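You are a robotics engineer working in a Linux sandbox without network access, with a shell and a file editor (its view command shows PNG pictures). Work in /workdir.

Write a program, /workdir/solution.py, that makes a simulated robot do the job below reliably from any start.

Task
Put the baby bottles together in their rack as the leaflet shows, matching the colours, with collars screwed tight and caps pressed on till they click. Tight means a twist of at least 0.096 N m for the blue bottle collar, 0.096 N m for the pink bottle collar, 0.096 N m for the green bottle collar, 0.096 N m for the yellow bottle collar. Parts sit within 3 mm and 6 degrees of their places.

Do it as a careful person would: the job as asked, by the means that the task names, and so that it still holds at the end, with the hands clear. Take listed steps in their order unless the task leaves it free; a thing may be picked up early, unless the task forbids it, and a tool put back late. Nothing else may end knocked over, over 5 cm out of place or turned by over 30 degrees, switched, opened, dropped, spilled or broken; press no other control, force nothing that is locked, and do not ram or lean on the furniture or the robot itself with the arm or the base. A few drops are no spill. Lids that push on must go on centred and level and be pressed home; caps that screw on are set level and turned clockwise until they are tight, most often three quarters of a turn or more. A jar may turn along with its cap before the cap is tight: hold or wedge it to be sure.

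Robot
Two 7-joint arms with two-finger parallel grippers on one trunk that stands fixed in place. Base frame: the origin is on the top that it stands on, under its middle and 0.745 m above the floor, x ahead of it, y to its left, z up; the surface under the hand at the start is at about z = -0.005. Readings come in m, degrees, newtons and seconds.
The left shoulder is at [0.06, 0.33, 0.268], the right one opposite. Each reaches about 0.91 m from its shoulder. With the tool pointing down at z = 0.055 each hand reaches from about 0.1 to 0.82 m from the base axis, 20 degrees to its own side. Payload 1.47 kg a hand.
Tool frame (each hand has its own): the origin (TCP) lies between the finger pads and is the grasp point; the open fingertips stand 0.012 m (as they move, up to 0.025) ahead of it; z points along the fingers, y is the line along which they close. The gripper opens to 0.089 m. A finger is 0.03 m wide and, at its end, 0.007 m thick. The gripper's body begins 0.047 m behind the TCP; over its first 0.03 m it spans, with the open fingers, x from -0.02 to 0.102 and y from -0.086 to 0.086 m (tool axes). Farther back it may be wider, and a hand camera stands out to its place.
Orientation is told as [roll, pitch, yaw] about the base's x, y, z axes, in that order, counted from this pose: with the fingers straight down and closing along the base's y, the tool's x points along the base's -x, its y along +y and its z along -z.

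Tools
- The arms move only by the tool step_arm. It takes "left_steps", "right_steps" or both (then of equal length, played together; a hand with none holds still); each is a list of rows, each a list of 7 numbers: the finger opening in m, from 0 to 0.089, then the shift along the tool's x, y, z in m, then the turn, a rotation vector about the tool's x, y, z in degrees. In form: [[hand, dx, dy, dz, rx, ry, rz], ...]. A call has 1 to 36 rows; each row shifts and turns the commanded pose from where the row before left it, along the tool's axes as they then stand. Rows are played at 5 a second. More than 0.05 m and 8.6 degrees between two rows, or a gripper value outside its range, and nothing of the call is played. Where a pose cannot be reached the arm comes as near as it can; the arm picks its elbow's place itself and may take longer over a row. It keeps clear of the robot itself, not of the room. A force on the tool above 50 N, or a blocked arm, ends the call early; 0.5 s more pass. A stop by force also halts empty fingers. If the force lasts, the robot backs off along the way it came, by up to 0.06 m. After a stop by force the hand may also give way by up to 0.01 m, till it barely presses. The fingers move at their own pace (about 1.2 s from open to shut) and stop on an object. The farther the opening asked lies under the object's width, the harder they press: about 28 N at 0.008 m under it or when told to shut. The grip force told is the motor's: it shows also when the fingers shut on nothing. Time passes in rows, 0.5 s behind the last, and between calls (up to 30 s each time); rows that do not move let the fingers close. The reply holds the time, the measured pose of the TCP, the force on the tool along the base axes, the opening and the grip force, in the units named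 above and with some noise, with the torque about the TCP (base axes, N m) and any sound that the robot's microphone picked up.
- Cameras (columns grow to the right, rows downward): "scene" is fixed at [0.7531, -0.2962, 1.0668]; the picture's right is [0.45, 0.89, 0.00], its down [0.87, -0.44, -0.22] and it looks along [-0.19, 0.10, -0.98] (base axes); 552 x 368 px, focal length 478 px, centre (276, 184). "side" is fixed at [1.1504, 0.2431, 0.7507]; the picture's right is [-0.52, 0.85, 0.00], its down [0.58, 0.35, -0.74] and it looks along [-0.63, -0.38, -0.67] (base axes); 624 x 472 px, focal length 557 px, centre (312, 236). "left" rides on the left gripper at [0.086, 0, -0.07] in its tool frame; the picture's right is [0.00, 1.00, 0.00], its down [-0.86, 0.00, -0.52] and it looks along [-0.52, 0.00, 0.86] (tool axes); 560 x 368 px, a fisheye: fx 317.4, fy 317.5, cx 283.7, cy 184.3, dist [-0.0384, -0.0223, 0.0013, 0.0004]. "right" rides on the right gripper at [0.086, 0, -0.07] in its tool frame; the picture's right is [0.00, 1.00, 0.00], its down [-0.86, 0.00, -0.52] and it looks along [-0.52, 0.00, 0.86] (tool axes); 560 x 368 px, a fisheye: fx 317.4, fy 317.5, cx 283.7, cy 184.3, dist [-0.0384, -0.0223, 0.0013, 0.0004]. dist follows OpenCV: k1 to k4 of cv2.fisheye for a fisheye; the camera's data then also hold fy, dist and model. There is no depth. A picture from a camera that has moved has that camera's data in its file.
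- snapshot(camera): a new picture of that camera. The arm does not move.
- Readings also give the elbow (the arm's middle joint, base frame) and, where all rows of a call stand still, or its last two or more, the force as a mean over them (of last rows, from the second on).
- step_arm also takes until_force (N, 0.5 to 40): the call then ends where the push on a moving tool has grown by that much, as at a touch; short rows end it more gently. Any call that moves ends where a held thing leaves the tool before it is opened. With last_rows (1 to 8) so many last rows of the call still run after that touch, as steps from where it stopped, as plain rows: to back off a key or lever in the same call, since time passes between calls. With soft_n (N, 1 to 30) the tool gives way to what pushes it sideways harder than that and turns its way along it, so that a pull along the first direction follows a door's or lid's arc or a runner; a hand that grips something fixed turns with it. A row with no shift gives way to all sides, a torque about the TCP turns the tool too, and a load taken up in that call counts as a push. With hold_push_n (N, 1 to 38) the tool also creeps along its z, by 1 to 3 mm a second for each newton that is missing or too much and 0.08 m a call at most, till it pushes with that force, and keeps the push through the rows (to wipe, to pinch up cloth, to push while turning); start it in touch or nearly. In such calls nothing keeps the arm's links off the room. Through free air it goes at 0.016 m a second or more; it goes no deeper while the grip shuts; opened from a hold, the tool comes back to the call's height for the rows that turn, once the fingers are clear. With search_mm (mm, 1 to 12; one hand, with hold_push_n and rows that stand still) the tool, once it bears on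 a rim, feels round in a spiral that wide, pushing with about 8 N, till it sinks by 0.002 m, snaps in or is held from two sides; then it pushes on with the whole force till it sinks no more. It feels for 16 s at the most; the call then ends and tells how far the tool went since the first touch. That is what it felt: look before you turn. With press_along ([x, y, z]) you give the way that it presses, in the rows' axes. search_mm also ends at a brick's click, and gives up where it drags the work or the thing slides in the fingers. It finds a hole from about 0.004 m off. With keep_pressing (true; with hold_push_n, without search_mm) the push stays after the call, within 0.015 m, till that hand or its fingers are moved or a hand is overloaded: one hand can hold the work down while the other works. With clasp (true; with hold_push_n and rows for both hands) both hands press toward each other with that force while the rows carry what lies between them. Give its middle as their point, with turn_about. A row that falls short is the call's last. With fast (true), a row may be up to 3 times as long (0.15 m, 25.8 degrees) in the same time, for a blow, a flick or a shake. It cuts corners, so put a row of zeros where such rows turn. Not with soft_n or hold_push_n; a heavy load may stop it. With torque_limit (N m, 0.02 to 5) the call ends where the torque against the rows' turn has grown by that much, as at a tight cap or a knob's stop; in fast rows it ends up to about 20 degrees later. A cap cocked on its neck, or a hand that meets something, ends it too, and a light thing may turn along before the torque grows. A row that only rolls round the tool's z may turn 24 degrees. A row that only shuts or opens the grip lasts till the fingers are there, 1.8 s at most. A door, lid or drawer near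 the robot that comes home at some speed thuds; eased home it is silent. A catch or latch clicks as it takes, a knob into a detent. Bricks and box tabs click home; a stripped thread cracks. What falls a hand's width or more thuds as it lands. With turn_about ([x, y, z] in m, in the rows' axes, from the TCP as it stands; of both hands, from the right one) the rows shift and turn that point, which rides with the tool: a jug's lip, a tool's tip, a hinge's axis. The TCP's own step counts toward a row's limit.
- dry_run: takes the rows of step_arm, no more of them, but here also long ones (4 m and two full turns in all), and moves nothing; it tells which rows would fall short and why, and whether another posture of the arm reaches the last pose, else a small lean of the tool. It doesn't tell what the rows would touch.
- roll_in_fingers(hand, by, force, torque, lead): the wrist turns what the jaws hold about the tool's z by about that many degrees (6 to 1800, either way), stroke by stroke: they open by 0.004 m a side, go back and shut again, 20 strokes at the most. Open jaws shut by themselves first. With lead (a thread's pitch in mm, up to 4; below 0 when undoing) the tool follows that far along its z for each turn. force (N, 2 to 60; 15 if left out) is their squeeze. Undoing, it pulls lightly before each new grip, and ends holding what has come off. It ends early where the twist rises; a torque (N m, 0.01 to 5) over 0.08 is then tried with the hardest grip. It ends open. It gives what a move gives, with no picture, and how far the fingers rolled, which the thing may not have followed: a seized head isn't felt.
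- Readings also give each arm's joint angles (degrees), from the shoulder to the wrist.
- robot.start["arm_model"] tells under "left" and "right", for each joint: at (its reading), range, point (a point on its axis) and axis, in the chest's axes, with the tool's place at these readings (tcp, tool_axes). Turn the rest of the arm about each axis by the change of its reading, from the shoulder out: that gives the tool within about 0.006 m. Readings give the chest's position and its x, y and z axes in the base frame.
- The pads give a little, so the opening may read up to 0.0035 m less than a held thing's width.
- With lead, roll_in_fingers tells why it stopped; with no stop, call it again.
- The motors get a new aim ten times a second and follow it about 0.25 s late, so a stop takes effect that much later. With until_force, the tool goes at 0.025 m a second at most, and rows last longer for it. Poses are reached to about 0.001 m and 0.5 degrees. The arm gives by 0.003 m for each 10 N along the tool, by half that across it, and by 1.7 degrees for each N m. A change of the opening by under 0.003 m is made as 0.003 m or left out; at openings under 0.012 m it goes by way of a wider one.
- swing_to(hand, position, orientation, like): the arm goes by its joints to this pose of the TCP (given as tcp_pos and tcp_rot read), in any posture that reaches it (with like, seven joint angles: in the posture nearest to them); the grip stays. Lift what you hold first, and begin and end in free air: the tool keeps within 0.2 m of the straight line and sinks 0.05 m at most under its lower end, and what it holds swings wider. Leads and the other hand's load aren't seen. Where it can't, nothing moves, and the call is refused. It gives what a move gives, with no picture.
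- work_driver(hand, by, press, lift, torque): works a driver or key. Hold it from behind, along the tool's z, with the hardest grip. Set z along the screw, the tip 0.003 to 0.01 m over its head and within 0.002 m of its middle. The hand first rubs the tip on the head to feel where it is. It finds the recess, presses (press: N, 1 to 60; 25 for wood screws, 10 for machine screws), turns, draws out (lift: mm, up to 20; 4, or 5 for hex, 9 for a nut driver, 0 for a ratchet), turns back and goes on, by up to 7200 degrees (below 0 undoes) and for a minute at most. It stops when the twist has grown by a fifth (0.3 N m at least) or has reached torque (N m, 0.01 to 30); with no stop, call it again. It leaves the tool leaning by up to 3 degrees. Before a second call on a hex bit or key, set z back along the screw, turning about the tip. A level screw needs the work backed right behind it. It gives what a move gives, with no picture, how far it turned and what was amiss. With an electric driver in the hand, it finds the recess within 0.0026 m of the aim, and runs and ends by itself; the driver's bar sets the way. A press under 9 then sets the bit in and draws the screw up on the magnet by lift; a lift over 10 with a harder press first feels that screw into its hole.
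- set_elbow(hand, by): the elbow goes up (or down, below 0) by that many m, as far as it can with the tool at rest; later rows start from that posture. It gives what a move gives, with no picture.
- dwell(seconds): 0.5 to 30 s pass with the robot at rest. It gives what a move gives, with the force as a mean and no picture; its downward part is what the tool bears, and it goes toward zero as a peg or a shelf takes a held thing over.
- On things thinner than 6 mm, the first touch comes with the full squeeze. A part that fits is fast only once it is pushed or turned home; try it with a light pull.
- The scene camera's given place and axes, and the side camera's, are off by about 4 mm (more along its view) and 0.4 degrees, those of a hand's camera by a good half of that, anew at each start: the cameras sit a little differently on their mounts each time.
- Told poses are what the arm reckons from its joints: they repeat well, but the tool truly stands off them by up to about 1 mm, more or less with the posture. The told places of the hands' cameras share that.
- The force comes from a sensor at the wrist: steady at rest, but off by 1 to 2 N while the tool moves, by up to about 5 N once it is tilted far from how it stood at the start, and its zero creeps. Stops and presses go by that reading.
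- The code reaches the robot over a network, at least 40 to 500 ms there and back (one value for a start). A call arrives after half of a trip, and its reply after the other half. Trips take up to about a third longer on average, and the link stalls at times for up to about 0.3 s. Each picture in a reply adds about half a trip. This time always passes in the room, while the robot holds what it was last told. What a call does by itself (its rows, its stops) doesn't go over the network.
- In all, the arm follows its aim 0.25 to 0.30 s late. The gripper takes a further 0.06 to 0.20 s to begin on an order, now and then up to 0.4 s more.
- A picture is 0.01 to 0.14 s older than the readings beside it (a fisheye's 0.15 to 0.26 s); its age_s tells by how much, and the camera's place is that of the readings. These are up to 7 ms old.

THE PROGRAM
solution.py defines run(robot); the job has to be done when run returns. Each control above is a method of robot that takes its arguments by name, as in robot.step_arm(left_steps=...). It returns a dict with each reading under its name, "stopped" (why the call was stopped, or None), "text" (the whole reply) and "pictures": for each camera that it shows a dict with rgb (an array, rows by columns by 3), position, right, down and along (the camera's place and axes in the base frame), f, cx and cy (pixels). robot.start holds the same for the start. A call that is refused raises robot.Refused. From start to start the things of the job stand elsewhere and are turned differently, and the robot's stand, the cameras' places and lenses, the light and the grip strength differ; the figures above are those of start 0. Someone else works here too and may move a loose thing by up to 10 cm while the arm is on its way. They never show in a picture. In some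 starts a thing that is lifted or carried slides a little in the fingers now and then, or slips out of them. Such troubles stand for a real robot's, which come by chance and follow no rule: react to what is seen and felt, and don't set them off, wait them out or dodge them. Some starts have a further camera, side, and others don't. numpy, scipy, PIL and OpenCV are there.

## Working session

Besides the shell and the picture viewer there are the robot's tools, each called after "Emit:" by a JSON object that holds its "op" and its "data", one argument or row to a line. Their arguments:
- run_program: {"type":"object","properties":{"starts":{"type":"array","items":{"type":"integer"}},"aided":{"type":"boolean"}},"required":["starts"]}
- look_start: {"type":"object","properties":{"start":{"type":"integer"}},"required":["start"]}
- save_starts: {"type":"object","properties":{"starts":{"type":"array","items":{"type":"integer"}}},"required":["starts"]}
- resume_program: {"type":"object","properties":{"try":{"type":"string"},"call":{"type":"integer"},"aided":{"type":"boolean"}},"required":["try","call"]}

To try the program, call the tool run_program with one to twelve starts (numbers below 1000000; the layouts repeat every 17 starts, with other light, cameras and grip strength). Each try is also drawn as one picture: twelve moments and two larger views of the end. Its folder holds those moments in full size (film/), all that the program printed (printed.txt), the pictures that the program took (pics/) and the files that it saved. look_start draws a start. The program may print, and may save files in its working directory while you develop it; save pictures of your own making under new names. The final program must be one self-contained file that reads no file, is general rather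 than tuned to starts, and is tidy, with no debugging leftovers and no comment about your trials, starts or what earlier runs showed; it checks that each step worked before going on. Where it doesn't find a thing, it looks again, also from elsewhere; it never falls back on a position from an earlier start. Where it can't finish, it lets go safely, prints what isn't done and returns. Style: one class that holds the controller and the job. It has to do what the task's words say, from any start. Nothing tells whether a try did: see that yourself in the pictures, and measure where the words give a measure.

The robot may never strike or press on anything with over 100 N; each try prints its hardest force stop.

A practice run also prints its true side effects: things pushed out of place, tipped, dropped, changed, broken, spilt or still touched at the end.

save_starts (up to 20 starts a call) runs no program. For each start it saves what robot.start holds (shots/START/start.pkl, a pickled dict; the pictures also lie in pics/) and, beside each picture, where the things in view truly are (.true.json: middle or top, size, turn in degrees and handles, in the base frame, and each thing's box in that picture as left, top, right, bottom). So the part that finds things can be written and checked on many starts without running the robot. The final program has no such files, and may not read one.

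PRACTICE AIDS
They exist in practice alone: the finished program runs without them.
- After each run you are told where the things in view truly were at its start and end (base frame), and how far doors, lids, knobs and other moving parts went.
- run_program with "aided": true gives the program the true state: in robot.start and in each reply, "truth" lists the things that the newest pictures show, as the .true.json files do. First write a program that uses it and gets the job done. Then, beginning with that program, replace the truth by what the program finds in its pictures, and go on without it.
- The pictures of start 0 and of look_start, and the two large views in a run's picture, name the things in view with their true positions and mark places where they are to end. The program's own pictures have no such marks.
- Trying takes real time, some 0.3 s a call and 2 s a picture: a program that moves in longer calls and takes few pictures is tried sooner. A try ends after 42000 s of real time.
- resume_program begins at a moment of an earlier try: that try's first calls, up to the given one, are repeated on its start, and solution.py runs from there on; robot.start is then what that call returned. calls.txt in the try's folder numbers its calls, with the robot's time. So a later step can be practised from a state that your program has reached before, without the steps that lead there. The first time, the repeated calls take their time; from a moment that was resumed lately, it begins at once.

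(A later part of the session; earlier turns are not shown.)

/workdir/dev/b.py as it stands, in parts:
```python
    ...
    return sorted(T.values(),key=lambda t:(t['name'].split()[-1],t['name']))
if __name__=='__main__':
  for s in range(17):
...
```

Emit:
{"op": "look_start", "data": {
  "start": 4
}}

```text
time: 0.0
left_tcp_pos: [0.4448, 0.1276, 0.2522]
left_tcp_rot: [0.0, 0.0, 0.0]
left_contact_force: [0.0, 0.0, 0.0]
left_torque: [0.0, 0.0, 0.0]
left_width: 0.0887
left_gripper_force: 0.0
left_joint angles: [36.9, -7.5, -8.7, 121.1, -1.2, 66.4, -151.2]
left_elbow: [0.075, 0.3291, 0.565]
right_tcp_pos: [0.4402, -0.3021, 0.2728]
right_tcp_rot: [0.0, 0.0, 0.1]
right_contact_force: [0.0, 0.0, 0.0]
right_torque: [0.0, 0.0, 0.0]
right_width: 0.0887
right_gripper_force: 0.1
right_joint angles: [74.6, -38.5, -55.3, 126.4, -31.4, 79.7, -147.8]
right_elbow: [0.0601, -0.4951, 0.516]
chest position: [-0.0001, 0.0, 0.2681]
chest axes: [[1.0, 0.0004, 0.0], [-0.0004, 1.0, 0.0], [0.0, 0.0, 1.0]]
pictures: runs/002_start4/pics/000_scene.png, runs/002_start4/pics/000_right.png, runs/002_start4/pics/000_left.png, runs/002_start4/pics/000_side.png
```

```bash
cd /workdir; cat > dev/c.py <<'E'
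import pickle, numpy as np, cv2, json
def load(s): return pickle.load(open(f'shots/{s}/start.pkl','rb'))
d=load(4)
P=d['pictures']
a=np.hstack([P['right']['rgb'],P['left']['rgb']])
d=load(6)
P=d['pictures']
b=np.hstack([P['right']['rgb'],P['left']['rgb']])
cv2.imwrite('dev/z.png',cv2.resize(np.vstack([a,b]),None,fx=1.7,fy=1.7,interpolation=cv2.INTER_CUBIC)[:,:,::-1])
im=load(3)['pictures']['side']['rgb'][0:330,60:440]
cv2.imwrite('dev/z2.png',cv2.resize(im,None,fx=4,fy=4,interpolation=cv2.INTER_CUBIC)[:,:,::-1])
E
python3 dev/c.py; pip list 2>/dev/null; free -g; which gcc g++ cc clang; lscpu | head -40
```

```text
               total        used        free      shared  buff/cache   available
Mem:               3           0           3           0           0           3
Swap:              0           0           0which: no gcc in (/usr/local/sbin:/usr/local/bin:/usr/sbin:/usr/bin:/sbin:/bin)
which: no g++ in (/usr/local/sbin:/usr/local/bin:/usr/sbin:/usr/bin:/sbin:/bin)
which: no cc in (/usr/local/sbin:/usr/local/bin:/usr/sbin:/usr/bin:/sbin:/bin)
which: no clang in (/usr/local/sbin:/usr/local/bin:/usr/sbin:/usr/bin:/sbin:/bin)
bash: lscpu: command not found
```

View /workdir/dev/z.png

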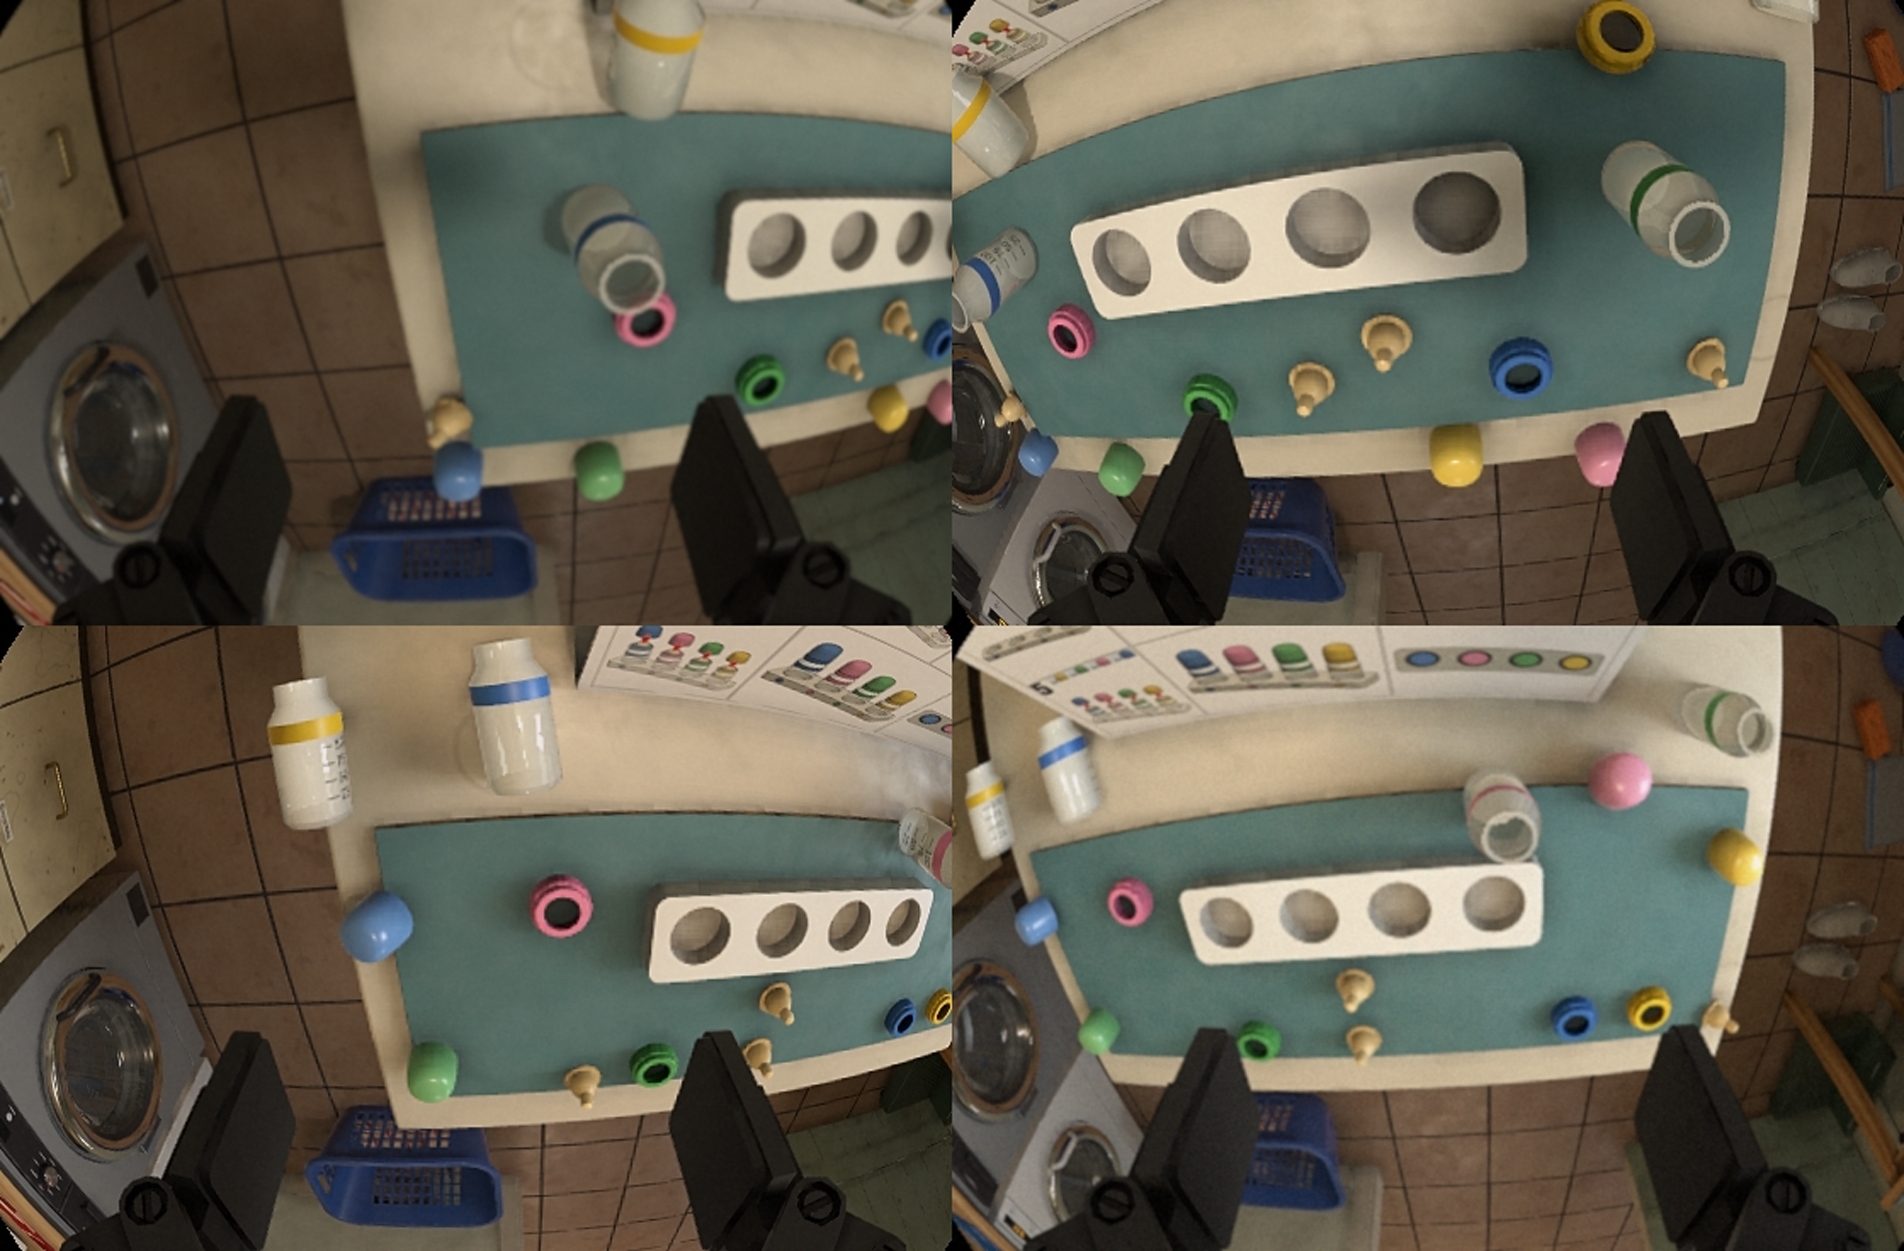

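View /workdir/dev/z2.png

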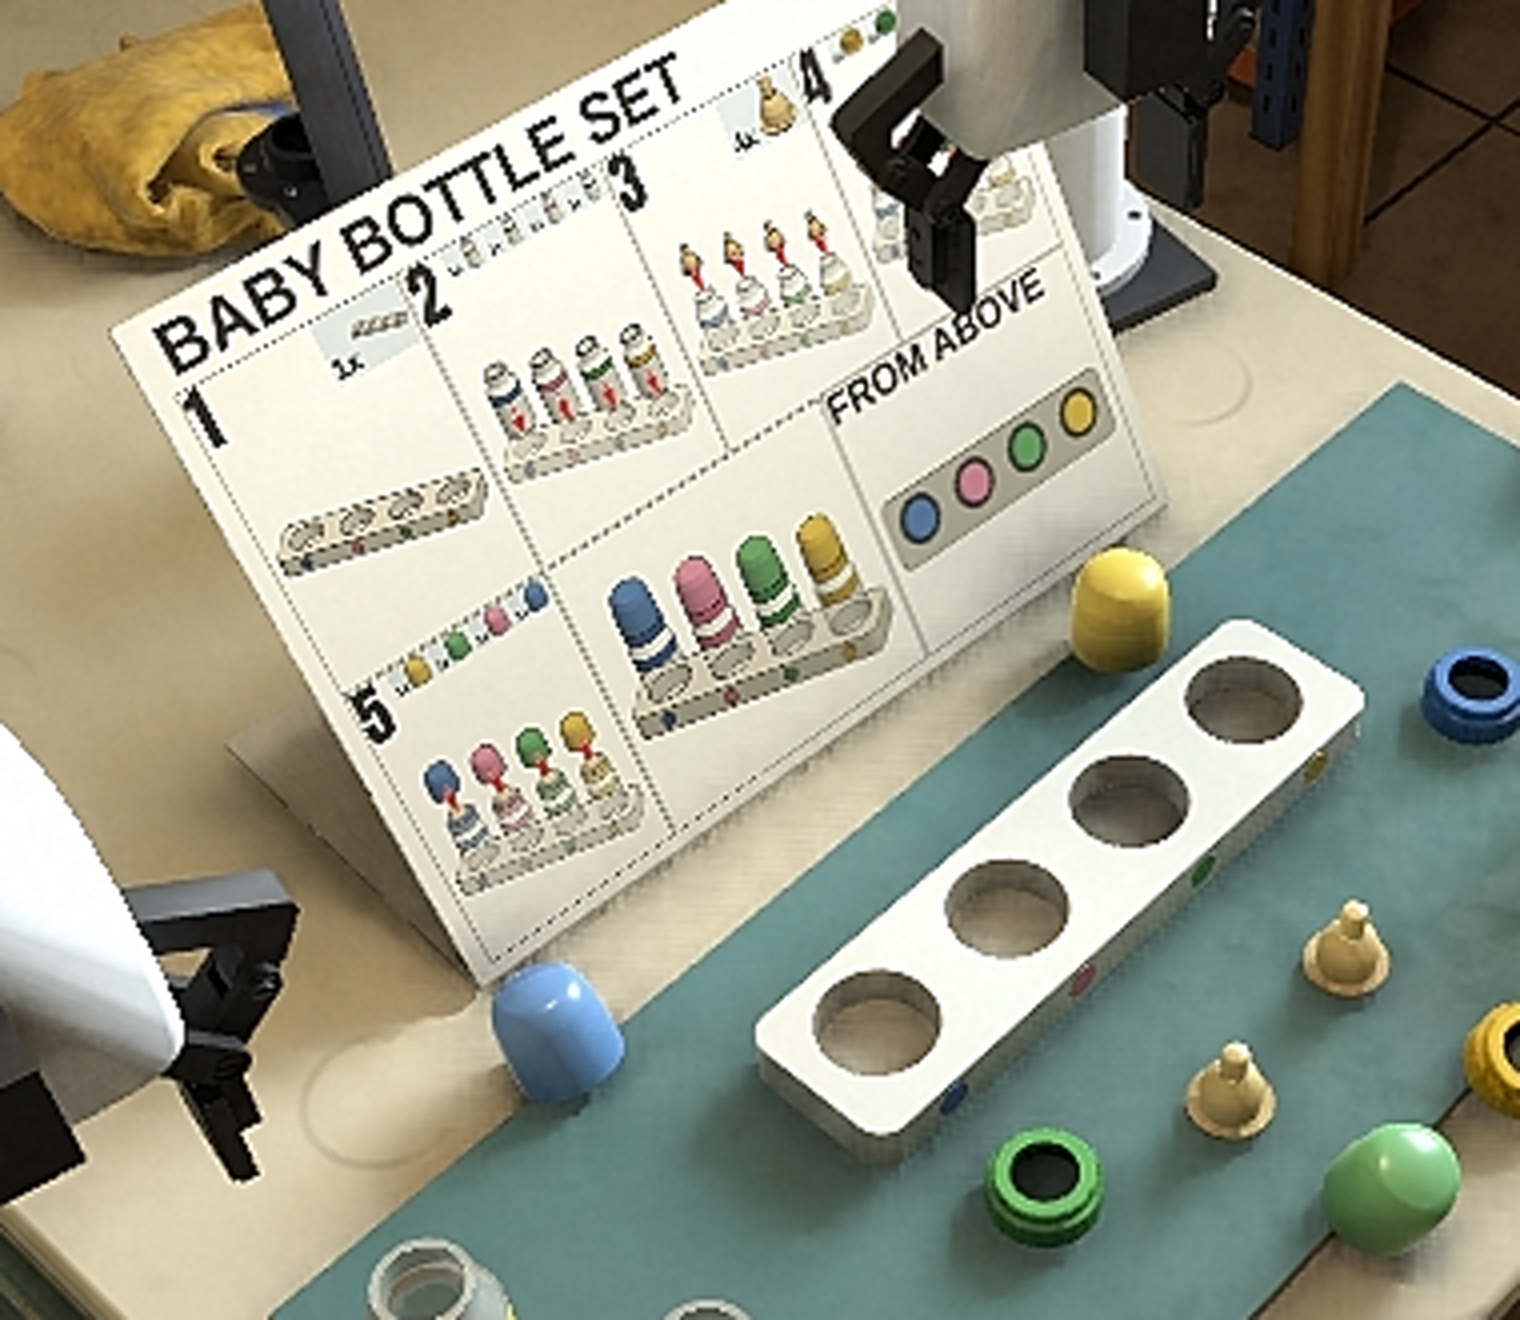

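```bash
cd /workdir; cat > dev/lib0.py <<'E'
import numpy as np, cv2, time, pickle, os
from scipy.spatial.transform import Rotation as Rot
R0=np.diag([-1.,1,-1])
def Rz(a): return Rot.from_euler('z',a,degrees=True).as_matrix()
def Ry(a): return Rot.from_euler('y',a,degrees=True).as_matrix()
def Rx(a): return Rot.from_euler('x',a,degrees=True).as_matrix()
def down(yaw,pitch=0): return Rz(yaw)@R0@Ry(pitch)
class B:
    def __init__(s,robot):
        s.r=robot; s.last=robot.start; s.w={h:(0.089 if s.last[h+'_gripper_force']<5 else max(0,s.last[h+'_width']-0.008)) for h in ('left','right')}; s.shots=[]; s.T=robot.start.get('truth')
    def pose(s,h):
        return np.array(s.last[h+'_tcp_pos']),Rot.from_euler('xyz',s.last[h+'_tcp_rot'],degrees=True).as_matrix()@R0
    def show(s,h,tag=''):
        L=s.last
        extra=[l for l in L['text'].split('\n') if not l.startswith(('left_','right_','chest','time'))]
        print(tag,'t',L['time'],h,L[h+'_tcp_pos'],L[h+'_tcp_rot'],'F',L[h+'_contact_force'],'T',L[h+'_torque'],'w',L[h+'_width'],L[h+'_gripper_force'],L[h+'_joint angles'],L['stopped'],extra)
    def rows(s,h,rows,tag='',**k):
        s.last=s.r.step_arm(**{h+'_steps':[[float(x) for x in r] for r in rows]},**k); s.show(h,tag); return s.last
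    def go(s,h,p,R=None,step=0.04,tag='go',**k):
        p0,Ra=s.pose(h); p=np.array(p,float); R=Ra if R is None else R
        rv=Rot.from_matrix(Ra.T@R).as_rotvec(degrees=True)
        n=int(max(1,np.ceil(np.linalg.norm(p-p0)/step),np.ceil(np.linalg.norm(rv)/8.4)))
        rows=[];Rc=Ra
        for i in range(n):
            rows.append([s.w[h],*(Rc.T@(p-p0)/n),*(rv/n)]); Rc=Rc@Rot.from_rotvec(rv/n,degrees=True).as_matrix()
        for i in range(0,n,36):
            s.rows(h,rows[i:i+36],tag+str(np.round(p,4)),**k)
            if s.last['stopped']: break
        return s.last
    def grip(s,h,w):
        s.w[h]=w; return s.rows(h,[[w,0,0,0,0,0,0]],'grip')
    def snap(s,c,tag=''):
        s.last=s.r.snapshot(camera=c); p=dict(s.last['pictures'][c]); p['cam']=c;p['tag']=tag
        p['read']={k:v for k,v in s.last.items() if k not in('pictures','text')}
        s.shots.append(p); s.T=s.last.get('truth'); return p
    def things(s):
        T=s.T
        return T['things'] if isinstance(T,dict) else T
    def find(s,name,near=None):
        L=[t for t in s.things() if t['name']==name]
        if near is not None: L.sort(key=lambda t:np.linalg.norm(np.array(t['centre'][:2])-near[:2]))
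        return L[0] if L else None
    def save(s,n='shots.pkl'): pickle.dump(s.shots,open(n,'wb'))
E
cat dev/lib0.py - > solution.py <<'E'
def run(robot):
    b=B(robot)
    print(os.getcwd(), [x for x in dir(robot) if not x.startswith('_')])
    print(robot.start['truth'])
    t=time.time()
    r=b.go('left',[0.5,0.0,0.25],down(0)); print(r['text'],r.keys(),list(r['pictures'].keys()),time.time()-t)
    b.go('left',[0.5,0.0,0.25],down(90)); b.snap('left')
    b.go('left',[0.5,-0.05,0.25],down(175));b.snap('left')
    b.go('right',[0.45,-0.35,0.25],down(-90)); b.snap('right')
    b.go('right',[0.45,-0.35,0.25],down(-175)); b.snap('right')
    b.snap('side');b.snap('scene')
    print(time.time()-t)
    for c in ([0.679,-0.008,0.014],[0.634,-0.075,0.025],[0.61,0.101,0.09],[0.389,0.225,0.016]):
        c=np.array(c)
        b.go('left',[*c[:2],0.2],down(170))
        for yaw,dz in ((170,0.12),(170,0.06),(100,0.1)):
            b.go('left',c+[0,0,dz],down(yaw)); b.snap('left')
        b.go('left',[*c[:2],0.2])
    print(b.T)
    b.save()
E
```

```text
(no output)
```

Emit:
{"op": "run_program", "data": {
  "starts": [0],
  "aided": true
}}

```text
start 0: the program crashed; ended at 4 s after 3 calls; force stops 0; side effects: none; picture: runs/003_start0/film.png
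truly, at the start (base frame, m): blue baby bottle middle [0.398, -0.36, 0.054], turned -20.0 degrees; bottle teat middle [0.649, -0.471, 0.016], turned -109.0 degrees; pink baby bottle middle [0.729, 0.12, 0.054], turned 67.0 degrees; bottle teat middle [0.624, -0.151, 0.025], turned -141.0 degrees; green baby bottle middle [0.61, 0.101, 0.054], turned 37.0 degrees; bottle teat middle [0.634, -0.075, 0.025], turned -163.0 degrees; yellow baby bottle middle [0.707, -0.321, 0.045], turned -22.0 degrees; bottle teat middle [0.718, -0.241, 0.016], turned 175.0 degrees; blue bottle collar middle [0.679, -0.008, 0.014], turned 168.0 degrees; blue bottle cap middle [0.391, -0.465, 0.023], turned -25.0 degrees; pink bottle collar middle [0.398, -0.201, 0.014], turned -152.0 degrees; pink bottle cap middle [0.389, 0.225, 0.016], turned 108.0 degrees; green bottle collar middle [0.573, -0.246, 0.014], turned -99.0 degrees; green bottle cap middle [0.563, -0.476, 0.025], turned -19.0 degrees; yellow bottle collar middle [0.781, -0.02, 0.005], turned -142.0 degrees; yellow bottle cap middle [0.749, -0.102, 0.016], turned 97.0 degrees
truly, at the end (base frame, m): blue baby bottle middle [0.398, -0.36, 0.054], turned -20.0 degrees; bottle teat middle [0.649, -0.471, 0.016], turned -109.0 degrees; pink baby bottle middle [0.729, 0.12, 0.054], turned 67.0 degrees; bottle teat middle [0.624, -0.151, 0.025], turned -141.0 degrees; green baby bottle middle [0.61, 0.101, 0.054], turned 37.0 degrees; bottle teat middle [0.634, -0.075, 0.025], turned -163.0 degrees; yellow baby bottle middle [0.707, -0.321, 0.045], turned -22.0 degrees; bottle teat middle [0.718, -0.241, 0.016], turned 175.0 degrees; blue bottle collar middle [0.679, -0.008, 0.014], turned 168.0 degrees; blue bottle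 cap middle [0.391, -0.465, 0.023], turned -25.0 degrees; pink bottle collar middle [0.398, -0.201, 0.014], turned -152.0 degrees; pink bottle cap middle [0.389, 0.225, 0.016], turned 108.0 degrees; green bottle collar middle [0.573, -0.246, 0.014], turned -99.0 degrees; green bottle cap middle [0.563, -0.476, 0.025], turned -19.0 degrees; yellow bottle collar middle [0.781, -0.02, 0.005], turned -142.0 degrees; yellow bottle cap middle [0.749, -0.102, 0.016], turned 97.0 degrees
046, 0.042], 'yaw': 97.0, 'tilt': 0, 'foot_top_z': [-0.005, 0.037]}]
go[0.5  0.   0.25] t 1.2 left [0.5001, -0.0001, 0.2495] [0.0, 0.1, -0.1] F [0.2, -0.2, -0.2] T [0.02, 0.02, -0.01] w 0.0887 0.0 [25.7, 15.1, 12.8, 94.7, -3.5, 70.6, -140.9] None ["left joints allow a turn about the tool's z of: [30.0, -320.0]"]
time: 1.2
left_tcp_pos: [0.5001, -0.0001, 0.2495]
left_tcp_rot: [0.0, 0.1, -0.1]
left_contact_force: [0.2, -0.2, -0.2]
left_torque: [0.02, 0.02, -0.01]
left_width: 0.0887
left_gripper_force: 0.0
left_joint angles: [25.7, 15.1, 12.8, 94.7, -3.5, 70.6, -140.9]
left_elbow: [0.1681, 0.2649, 0.5378]
right_tcp_pos: [0.4082, -0.4999, 0.2518]
right_tcp_rot: [0.1, 0.2, 0.1]
right_contact_force: [0.0, -0.1, -0.1]
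right_torque: [0.01, 0.01, 0.0]
right_width: 0.0887
right_gripper_force: 0.0
right_joint angles: [-64.6, -20.4, 34.4, 129.7, 12.2, 68.0, 143.3]
right_elbow: [0.0602, -0.262, 0.5579]
left joints allow a turn about the tool's z of: [30.0, -320.0]
chest position: [-0.0001, 0.0, 0.2681]
chest axes: [[1.0, 0.0, 0.0], [0.0, 1.0, 0.0], [0.0, 0.0, 1.0]] dict_keys(['stopped', 'text', 'time', 'left_tcp_pos', 'left_tcp_rot', 'left_contact_force', 'left_torque', 'left_width', 'left_gripper_force', 'left_joint angles', 'left_elbow', 'right_tcp_pos', 'right_tcp_rot', 'right_contact_force', 'right_torque', 'right_width', 'right_gripper_force', 'right_joint angles', 'right_elbow', "left joints allow a turn about the tool's z of", 'chest position', 'chest axes', 'truth', 'pictures']) [] 0.9416506290435791
go[0.5  0.   0.25] t 4.1 left [0.4997, -0.0005, 0.2495] [0.1, 0.1, 90.0] F [0.5, 0.5, -0.1] T [-0.07, 0.08, -0.01] w 0.0887 0.0 [32.4, 14.8, 5.1, 94.8, -1.3, 70.5, -52.2] None ["left joints allow a turn about the tool's z of: [120.0, -230.0]"]
Traceback (most recent call last):
  File "solution.py", line 51, in run
    b.go('left',[0.5,-0.05,0.25],down(175));b.snap('left')
    ~~~~^^^^^^^^^^^^^^^^^^^^^^^^^^^^^^^^^^^
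  File "solution.py", line 20, in go
    p0,Ra=s.pose(h); p=np.array(p,float); R=Ra if R is None else R
          ~~~~~~^^^
  File "solution.py", line 12, in pose
    return np.array(s.last[h+'_tcp_pos']),Rot.from_euler('xyz',s.last[h+'_tcp_rot'],degrees=True).as_matrix()@R0
                    ~~~~~~^^^^^^^^^^^^^^
KeyError: 'left_tcp_pos'
```

```bash
cd /workdir; head -c 1500 runs/003_start0/printed.txt; ls -R runs/003_start0; python3 - <<'E'
import re
for f in ('dev/lib0.py','solution.py'):
    s=open(f).read()
    s=s.replace("s.last=s.r.snapshot(camera=c); p=dict(s.last['pictures'][c])","r=s.r.snapshot(camera=c); p=dict(r['pictures'][c])").replace("s.T=s.last.get('truth'); return p","s.T=p['truth']=r.get('truth'); return p")
    open(f,'w').write(s)
s=open('solution.py').read().replace("    print(robot.start['truth'])\n","    r=robot.snapshot(camera='left');print(r.keys(),r['text'])\n").replace("    print(b.T)\n","")
open('solution.py','w').write(s)
E
```

```text
/workdir/runs/003_start0 ['Refused', 'start']
[{'name': 'blue baby bottle', 'centre': [0.398, -0.36, 0.054], 'size': [0.05, 0.05, 0.099], 'yaw': -20.0, 'tilt': 0, 'foot_top_z': [0.004, 0.103]}, {'name': 'bottle teat', 'centre': [0.649, -0.471, 0.016], 'size': [0.036, 0.035, 0.042], 'yaw': -109.0, 'tilt': 0, 'foot_top_z': [-0.005, 0.037]}, {'name': 'pink baby bottle', 'centre': [0.729, 0.12, 0.054], 'size': [0.05, 0.05, 0.099], 'yaw': 67.0, 'tilt': 0, 'foot_top_z': [0.004, 0.103]}, {'name': 'bottle teat', 'centre': [0.624, -0.151, 0.025], 'size': [0.036, 0.035, 0.042], 'yaw': -141.0, 'tilt': 0, 'foot_top_z': [0.004, 0.046]}, {'name': 'green baby bottle', 'centre': [0.61, 0.101, 0.054], 'size': [0.05, 0.05, 0.099], 'yaw': 37.0, 'tilt': 0, 'foot_top_z': [0.004, 0.103]}, {'name': 'bottle teat', 'centre': [0.634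, -0.075, 0.025], 'size': [0.036, 0.035, 0.042], 'yaw': -163.0, 'tilt': 0, 'foot_top_z': [0.004, 0.046]}, {'name': 'yellow baby bottle', 'centre': [0.707, -0.321, 0.045], 'size': [0.05, 0.05, 0.099], 'yaw': -22.0, 'tilt': 0, 'foot_top_z': [-0.005, 0.094]}, {'name': 'bottle teat', 'centre': [0.718, -0.241, 0.016], 'size': [0.036, 0.035, 0.042], 'yaw': 175.0, 'tilt': 0, 'foot_top_z': [-0.005, 0.037]}, {'name': 'blue bottle collar', 'centre': [0.679, -0.008, 0.014], 'size': [0.047, 0.047, 0.019], 'yaw': 168.0, 'tilt': 0, 'foot_top_z': [0.004, 0.023]}, {'name': 'blue bottle cap', 'centre': [0.391, -0.465, 0.023], 'size': [0.046, 0.046, 0.042], 'yaw': -25.0, 'tilt': 22, 'foot_toruns/003_start0:
calls.txt
film
film.png
pics
printed.txt
solution.py

runs/003_start0/film:
00_0s.png
01_0s.png
02_0s.png
03_0s.png
04_0s.png
05_0s.png
06_4s.png
07_4s.png
08_4s.png
09_4s.png
10_4s.png
11_4s.png

runs/003_start0/pics:
000_left.json
000_left.png
000_right.json
000_right.png
000_scene.json
000_scene.png
000_side.json
000_side.png
003_left.json
003_left.png
```

Emit:
{"op": "run_program", "data": {
  "starts": [0],
  "aided": true
}}

```text
start 0: the program ran to its end; ended at 50 s after 44 calls; force stops 0; side effects: none; picture: runs/004_start0/film.png
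truly, at the start (base frame, m): blue baby bottle middle [0.398, -0.36, 0.054], turned -20.0 degrees; bottle teat middle [0.649, -0.471, 0.016], turned -109.0 degrees; pink baby bottle middle [0.729, 0.12, 0.054], turned 67.0 degrees; bottle teat middle [0.624, -0.151, 0.025], turned -141.0 degrees; green baby bottle middle [0.61, 0.101, 0.054], turned 37.0 degrees; bottle teat middle [0.634, -0.075, 0.025], turned -163.0 degrees; yellow baby bottle middle [0.707, -0.321, 0.045], turned -22.0 degrees; bottle teat middle [0.718, -0.241, 0.016], turned 175.0 degrees; blue bottle collar middle [0.679, -0.008, 0.014], turned 168.0 degrees; blue bottle cap middle [0.391, -0.465, 0.023], turned -25.0 degrees; pink bottle collar middle [0.398, -0.201, 0.014], turned -152.0 degrees; pink bottle cap middle [0.389, 0.225, 0.016], turned 108.0 degrees; green bottle collar middle [0.573, -0.246, 0.014], turned -99.0 degrees; green bottle cap middle [0.563, -0.476, 0.025], turned -19.0 degrees; yellow bottle collar middle [0.781, -0.02, 0.005], turned -142.0 degrees; yellow bottle cap middle [0.749, -0.102, 0.016], turned 97.0 degrees
truly, at the end (base frame, m): blue baby bottle middle [0.398, -0.36, 0.054], turned -20.0 degrees; bottle teat middle [0.649, -0.471, 0.016], turned -109.0 degrees; pink baby bottle middle [0.729, 0.12, 0.054], turned 67.0 degrees; bottle teat middle [0.624, -0.151, 0.025], turned -141.0 degrees; green baby bottle middle [0.61, 0.101, 0.054], turned 37.0 degrees; bottle teat middle [0.634, -0.075, 0.025], turned -163.0 degrees; yellow baby bottle middle [0.707, -0.321, 0.045], turned -22.0 degrees; bottle teat middle [0.718, -0.241, 0.016], turned 175.0 degrees; blue bottle collar middle [0.679, -0.008, 0.014], turned 168.0 degrees; blue bottle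 cap middle [0.391, -0.465, 0.023], turned -25.0 degrees; pink bottle collar middle [0.421, -0.201, 0.014], turned -158.0 degrees; pink bottle cap middle [0.389, 0.234, 0.016], turned 102.0 degrees; green bottle collar middle [0.573, -0.246, 0.014], turned -99.0 degrees; green bottle cap middle [0.563, -0.476, 0.025], turned -19.0 degrees; yellow bottle collar middle [0.781, -0.02, 0.005], turned -142.0 degrees; yellow bottle cap middle [0.749, -0.102, 0.016], turned 97.0 degrees
7, 8.4] None ["left joints allow a turn about the tool's z of: [190.0, -180.0]", 'stops so far: 2']
go[0.61  0.101 0.21 ] t 35.4 left [0.61, 0.1007, 0.21] [0.0, -0.1, 169.8] F [-0.1, 0.3, -0.4] T [-0.04, -0.01, 0.0] w 0.0887 0.1 [33.5, 26.1, -13.9, 85.9, 6.5, 68.9, 8.4] None ["left joints allow a turn about the tool's z of: [190.0, -190.0]", 'stops so far: 2']
go[0.61  0.101 0.15 ] t 37.0 left [0.6098, 0.1006, 0.1511] [-0.5, 0.0, 170.3] F [-0.6, 0.0, 0.6] T [-0.01, -0.11, 0.01] w 0.0887 0.0 [33.6, 28.8, -13.3, 91.7, 6.8, 60.5, 8.8] None ["left joints allow a turn about the tool's z of: [200.0, -190.0]", 'stops so far: 2']
go[0.61  0.101 0.19 ] t 39.8 left [0.6103, 0.1018, 0.1898] [-0.1, 0.2, 99.7] F [-0.2, 0.3, -0.4] T [-0.05, -0.03, 0.0] w 0.0887 0.1 [23.3, 25.9, -1.0, 88.7, 0.6, 65.2, -58.1] None ["left joints allow a turn about the tool's z of: [120.0, -260.0]", 'stops so far: 2']
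go[0.61  0.101 0.2  ] t 41.0 left [0.61, 0.1002, 0.1994] [0.0, 0.2, 99.9] F [-0.1, 0.2, -0.5] T [-0.05, -0.02, 0.0] w 0.0887 0.2 [23.3, 25.6, -0.9, 87.5, 0.6, 66.7, -57.8] None ["left joints allow a turn about the tool's z of: [120.0, -260.0]", 'stops so far: 2']
go[0.389 0.225 0.2  ] t 43.5 left [0.3897, 0.2252, 0.2007] [0.0, 0.0, 170.1] F [1.3, -0.5, 0.9] T [-0.1, 0.07, 0.06] w 0.0887 0.1 [23.8, -22.5, -5.7, 143.7, -2.6, 58.8, 9.9] None ["left joints allow a turn about the tool's z of: [240.0, -220.0]", 'stops so far: 2']
go[0.389 0.225 0.136] t 44.6 left [0.3895, 0.2252, 0.1373] [0.1, -0.2, 170.0] F [1.2, -0.1, 2.2] T [-0.13, -0.04, 0.08] w 0.0896 0.8 [23.6, -16.2, -6.0, 149.7, -2.2, 46.7, 9.3] None ["left joints allow a turn about the tool's z of: [230.0, -210.0]", 'stops so far: 2']
go[0.389 0.225 0.076] t 45.9 left [0.3894, 0.2251, 0.076] [0.2, -0.3, 170.1] F [1.8, -0.2, 3.9] T [-0.2, -0.02, 0.11] w 0.0896 0.0 [23.6, -7.0, -6.2, 153.3, -1.0, 33.9, 8.3] None ["left joints allow a turn about the tool's z of: [190.0, -170.0]", 'stops so far: 2']
go[0.389 0.225 0.116] t 48.7 left [0.3873, 0.2249, 0.1142] [-0.6, 0.1, 99.8] F [0.1, -0.2, -0.3] T [0.03, 0.02, 0.0] w 0.0887 0.0 [29.8, -14.3, -12.2, 152.3, -4.9, 41.2, -58.5] None ["left joints allow a turn about the tool's z of: [160.0, -240.0]", 'stops so far: 2']
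go[0.389 0.225 0.2  ] t 50.3 left [0.3892, 0.2247, 0.1995] [-0.6, 0.0, 100.0] F [0.0, 0.1, -0.3] T [-0.03, 0.0, 0.0] w 0.0887 0.1 [29.2, -23.2, -10.6, 144.2, -5.2, 58.2, -57.8] None ["left joints allow a turn about the tool's z of: [170.0, -290.0]", 'stops so far: 2']
```

```bash
cd /workdir; tail -n +24 runs/004_start0/printed.txt | cut -c1-420; cat runs/004_start0/calls.txt | cut -c1-200 | head -20; cat > dev/mont.py <<'E'
import sys,glob,cv2,numpy as np,os
def mont(ims,cols=3,sc=1.0,out='dev/z.png',labels=None):
    h,w=ims[0].shape[:2]; L=[]
    for i,im in enumerate(ims):
        im=cv2.resize(im,(int(w*sc),int(h*sc)),interpolation=cv2.INTER_CUBIC if sc>1 else cv2.INTER_AREA)
        if labels: cv2.putText(im,str(labels[i]),(5,18),0,0.55,(0,255,255),2)
        L.append(im)
    while len(L)%cols: L.append(L[0]*0)
    cv2.imwrite(out,np.vstack([np.hstack(L[i:i+cols]) for i in range(0,len(L),cols)]))
if __name__=='__main__':
    cols=int(sys.argv[1]);sc=float(sys.argv[2]);fs=sys.argv[3:]
    mont([cv2.imread(f) for f in fs],cols,sc,labels=[os.path.basename(f)[:-4] for f in fs])
E
python3 dev/mont.py 4 0.85 $(ls runs/004_start0/pics/*.png | tail -n +5)
```

```text
go[0.5  0.   0.25] t 4.4 left [0.5, -0.0, 0.2497] [0.1, 0.1, 90.1] F [-0.1, 0.2, 0.2] T [-0.03, -0.02, -0.01] w 0.0887 0.0 [32.4, 14.8, 5.1, 94.8, -1.2, 70.5, -52.2] None ["left joints allow a turn about the tool's z of: [120.0, -230.0]"]
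go[ 0.5  -0.05  0.25] t 7.6 left [0.5003, -0.0499, 0.2501] [0.0, -0.1, 175.0] F [0.0, 0.2, -0.3] T [-0.02, 0.01, 0.0] w 0.0887 0.1 [42.5, 21.4, -2.1, 85.4, 0.9, 73.3, 35.3] None ["left joints allow a turn about the tool's z of: [220.0, -150.0]"]
go[ 0.45 -0.35  0.25] t 10.2 right [0.4327, -0.4099, 0.2499] [0.0, 0.0, -53.7] F [-0.1, -0.1, 0.0] T [0.02, -0.01, 0.0] w 0.0887 0.0 [-103.3, -65.1, 61.0, 126.4, 52.9, 96.0, 175.4] stopped in row 8 (right hand): the arm was blocked; the commanded pose is now the measured one ["right joints allow a turn about the tool's z of: [10.0, -360.0]", 'the right upper arm leant on something, up to 16 N', 'stops so far: 1', 'st
go[ 0.45 -0.35  0.25] t 11.8 right [0.4321, -0.4067, 0.2531] [0.2, -0.6, -60.9] F [0.3, -0.3, 0.0] T [0.05, 0.03, 0.0] w 0.0887 0.2 [-111.9, -79.9, 56.8, 125.1, 61.4, 109.3, 175.8] stopped in row 3 (right hand): the arm was blocked; the commanded pose is now the measured one ['right hand out of reach, approached as far as the arm can: row 3 (row 3: joint 2, 7 at its end (1 is at the shoulder); short by 0.002 m and 4.
13.202750205993652
go[ 0.679 -0.008  0.2  ] t 14.6 left [0.6729, -0.009, 0.2028] [0.2, 0.3, 170.0] F [0.3, 0.1, 0.5] T [-0.03, 0.05, -0.01] w 0.0887 0.2 [29.4, 64.4, -2.4, 21.5, 2.2, 93.8, 18.5] None ['left hand out of reach, approached as far as the arm can: row 5 (row 5: the arm is stretched; short by 0.007 m and 0.0 degrees)', "left joints allow a turn about the tool's z of: [200.0, -160.0]", 'stops so far: 2']
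go[ 0.679 -0.008  0.134] t 15.9 left [0.678, -0.0074, 0.132] [-0.1, -0.3, 170.0] F [-0.1, 0.2, -0.3] T [-0.03, -0.02, -0.01] w 0.0887 0.0 [29.3, 59.2, -1.7, 42.6, 1.5, 78.6, 18.1] None ["left joints allow a turn about the tool's z of: [200.0, -160.0]", 'stops so far: 2']
go[ 0.679 -0.008  0.074] t 17.2 left [0.6793, -0.008, 0.074] [0.0, 0.0, 170.0] F [0.0, 0.1, -0.1] T [-0.02, 0.0, -0.01] w 0.0887 0.0 [29.4, 60.9, -1.6, 49.1, 1.5, 70.1, 18.1] None ["left joints allow a turn about the tool's z of: [210.0, -170.0]", 'stops so far: 2']
go[ 0.679 -0.008  0.114] t 20.0 left [0.6798, -0.0075, 0.114] [-0.4, 0.1, 100.1] F [0.2, 0.0, -0.1] T [0.0, 0.03, -0.01] w 0.0887 0.0 [24.5, 58.9, 9.5, 46.6, -8.7, 74.6, -48.2] None ["left joints allow a turn about the tool's z of: [130.0, -240.0]", 'stops so far: 2']
go[ 0.679 -0.008  0.2  ] t 21.8 left [0.6781, -0.0081, 0.1833] [-0.2, -0.1, 100.2] F [0.1, -0.1, -0.6] T [0.02, 0.01, 0.0] w 0.0887 0.0 [27.0, 64.6, 7.9, 24.5, -7.3, 91.0, -49.6] None ['left hand out of reach, approached as far as the arm can: row 3 (row 3: the arm is stretched; short by 0.016 m and 0.0 degrees)', "left joints allow a turn about the tool's z of: [130.0, -230.0]", 'stops so far: 2']
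go[ 0.634 -0.075  0.2  ] t 24.3 left [0.6354, -0.0704, 0.1997] [0.2, 0.3, 166.2] F [-0.1, 0.4, 0.0] T [-0.06, -0.02, 0.0] w 0.0887 0.0 [34.9, 65.7, -1.0, 19.6, 1.0, 94.4, 20.9] None ['left hand out of reach, approached as far as the arm can: row 9 (row 9: the arm is stretched; short by 0.005 m and 4.0 degrees)', "left joints allow a turn about the tool's z of: [200.0, -160.0]", 'stops so far: 2']
go[ 0.634 -0.075  0.145] t 25.6 left [0.6333, -0.0745, 0.1453] [0.1, 0.0, 169.7] F [0.0, 0.4, -0.5] T [-0.07, -0.01, 0.01] w 0.0887 0.1 [35.2, 57.1, -0.1, 44.2, 0.2, 78.7, 24.8] None ["left joints allow a turn about the tool's z of: [210.0, -160.0]", 'stops so far: 2']
go[ 0.634 -0.075  0.085] t 27.1 left [0.6346, -0.0749, 0.0838] [0.1, 0.0, 170.1] F [-0.1, 0.5, -0.6] T [-0.08, -0.01, 0.0] w 0.0887 0.1 [35.2, 59.1, -0.1, 50.6, 0.2, 70.3, 25.2] None ["left joints allow a turn about the tool's z of: [210.0, -160.0]", 'stops so far: 2']
go[ 0.634 -0.075  0.125] t 29.9 left [0.6345, -0.0753, 0.1263] [-0.1, 0.0, 100.2] F [-0.1, 0.1, 0.0] T [-0.01, -0.01, 0.0] w 0.0887 0.0 [30.5, 58.1, 11.0, 46.1, -9.7, 76.4, -41.1] None ["left joints allow a turn about the tool's z of: [140.0, -230.0]", 'stops so far: 2']
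go[ 0.634 -0.075  0.2  ] t 31.8 left [0.632, -0.0743, 0.1993] [-0.1, 0.0, 100.2] F [-0.2, 0.2, -0.1] T [-0.03, -0.03, 0.0] w 0.0887 0.1 [35.5, 63.7, -1.3, 23.4, 1.1, 92.8, -44.8] None ["left joints allow a turn about the tool's z of: [0.0, 0.0]", 'stops so far: 2']
go[0.61  0.101 0.2  ] t 34.4 left [0.6114, 0.1003, 0.201] [0.1, -0.1, 170.0] F [-0.2, 0.3, -0.4] T [-0.03, -0.03, 0.0] w 0.0887 0.2 [33.5, 26.6, -13.9, 86.6, 6.8, 67.7, 8.4] None ["left joints allow a turn about the tool's z of: [190.0, -180.0]", 'stops so far: 2']
go[0.61  0.101 0.21 ] t 35.4 left [0.61, 0.1007, 0.21] [0.0, -0.1, 169.8] F [-0.1, 0.3, -0.4] T [-0.04, -0.01, 0.0] w 0.0887 0.1 [33.5, 26.1, -13.9, 85.9, 6.5, 68.9, 8.4] None ["left joints allow a turn about the tool's z of: [190.0, -190.0]", 'stops so far: 2']
go[0.61  0.101 0.15 ] t 37.0 left [0.6098, 0.1006, 0.1511] [-0.5, 0.0, 170.3] F [-0.6, 0.0, 0.6] T [-0.01, -0.11, 0.01] w 0.0887 0.0 [33.6, 28.8, -13.3, 91.7, 6.8, 60.5, 8.8] None ["left joints allow a turn about the tool's z of: [200.0, -190.0]", 'stops so far: 2']
go[0.61  0.101 0.19 ] t 39.8 left [0.6103, 0.1018, 0.1898] [-0.1, 0.2, 99.7] F [-0.2, 0.3, -0.4] T [-0.05, -0.03, 0.0] w 0.0887 0.1 [23.3, 25.9, -1.0, 88.7, 0.6, 65.2, -58.1] None ["left joints allow a turn about the tool's z of: [120.0, -260.0]", 'stops so far: 2']
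go[0.61  0.101 0.2  ] t 41.0 left [0.61, 0.1002, 0.1994] [0.0, 0.2, 99.9] F [-0.1, 0.2, -0.5] T [-0.05, -0.02, 0.0] w 0.0887 0.2 [23.3, 25.6, -0.9, 87.5, 0.6, 66.7, -57.8] None ["left joints allow a turn about the tool's z of: [120.0, -260.0]", 'stops so far: 2']
go[0.389 0.225 0.2  ] t 43.5 left [0.3897, 0.2252, 0.2007] [0.0, 0.0, 170.1] F [1.3, -0.5, 0.9] T [-0.1, 0.07, 0.06] w 0.0887 0.1 [23.8, -22.5, -5.7, 143.7, -2.6, 58.8, 9.9] None ["left joints allow a turn about the tool's z of: [240.0, -220.0]", 'stops so far: 2']
go[0.389 0.225 0.136] t 44.6 left [0.3895, 0.2252, 0.1373] [0.1, -0.2, 170.0] F [1.2, -0.1, 2.2] T [-0.13, -0.04, 0.08] w 0.0896 0.8 [23.6, -16.2, -6.0, 149.7, -2.2, 46.7, 9.3] None ["left joints allow a turn about the tool's z of: [230.0, -210.0]", 'stops so far: 2']
go[0.389 0.225 0.076] t 45.9 left [0.3894, 0.2251, 0.076] [0.2, -0.3, 170.1] F [1.8, -0.2, 3.9] T [-0.2, -0.02, 0.11] w 0.0896 0.0 [23.6, -7.0, -6.2, 153.3, -1.0, 33.9, 8.3] None ["left joints allow a turn about the tool's z of: [190.0, -170.0]", 'stops so far: 2']
go[0.389 0.225 0.116] t 48.7 left [0.3873, 0.2249, 0.1142] [-0.6, 0.1, 99.8] F [0.1, -0.2, -0.3] T [0.03, 0.02, 0.0] w 0.0887 0.0 [29.8, -14.3, -12.2, 152.3, -4.9, 41.2, -58.5] None ["left joints allow a turn about the tool's z of: [160.0, -240.0]", 'stops so far: 2']
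go[0.389 0.225 0.2  ] t 50.3 left [0.3892, 0.2247, 0.1995] [-0.6, 0.0, 100.0] F [0.0, 0.1, -0.3] T [-0.03, 0.0, 0.0] w 0.0887 0.1 [29.2, -23.2, -10.6, 144.2, -5.2, 58.2, -57.8] None ["left joints allow a turn about the tool's z of: [170.0, -290.0]", 'stops so far: 2']
1 0.1 s snapshot
2 1.5 s step_arm
3 4.4 s step_arm
4 4.6 s snapshot
5 7.6 s step_arm
6 7.8 s snapshot
7 10.2 s step_arm
8 10.4 s snapshot
9 11.8 s step_arm
10 12.0 s snapshot
11 12.3 s snapshot
12 12.7 s snapshot
13 14.6 s step_arm
14 15.9 s step_arm
15 16.1 s snapshot
16 17.2 s step_arm
17 17.5 s snapshot
18 20.0 s step_arm
19 20.4 s snapshot
20 21.8 s step_arm
```

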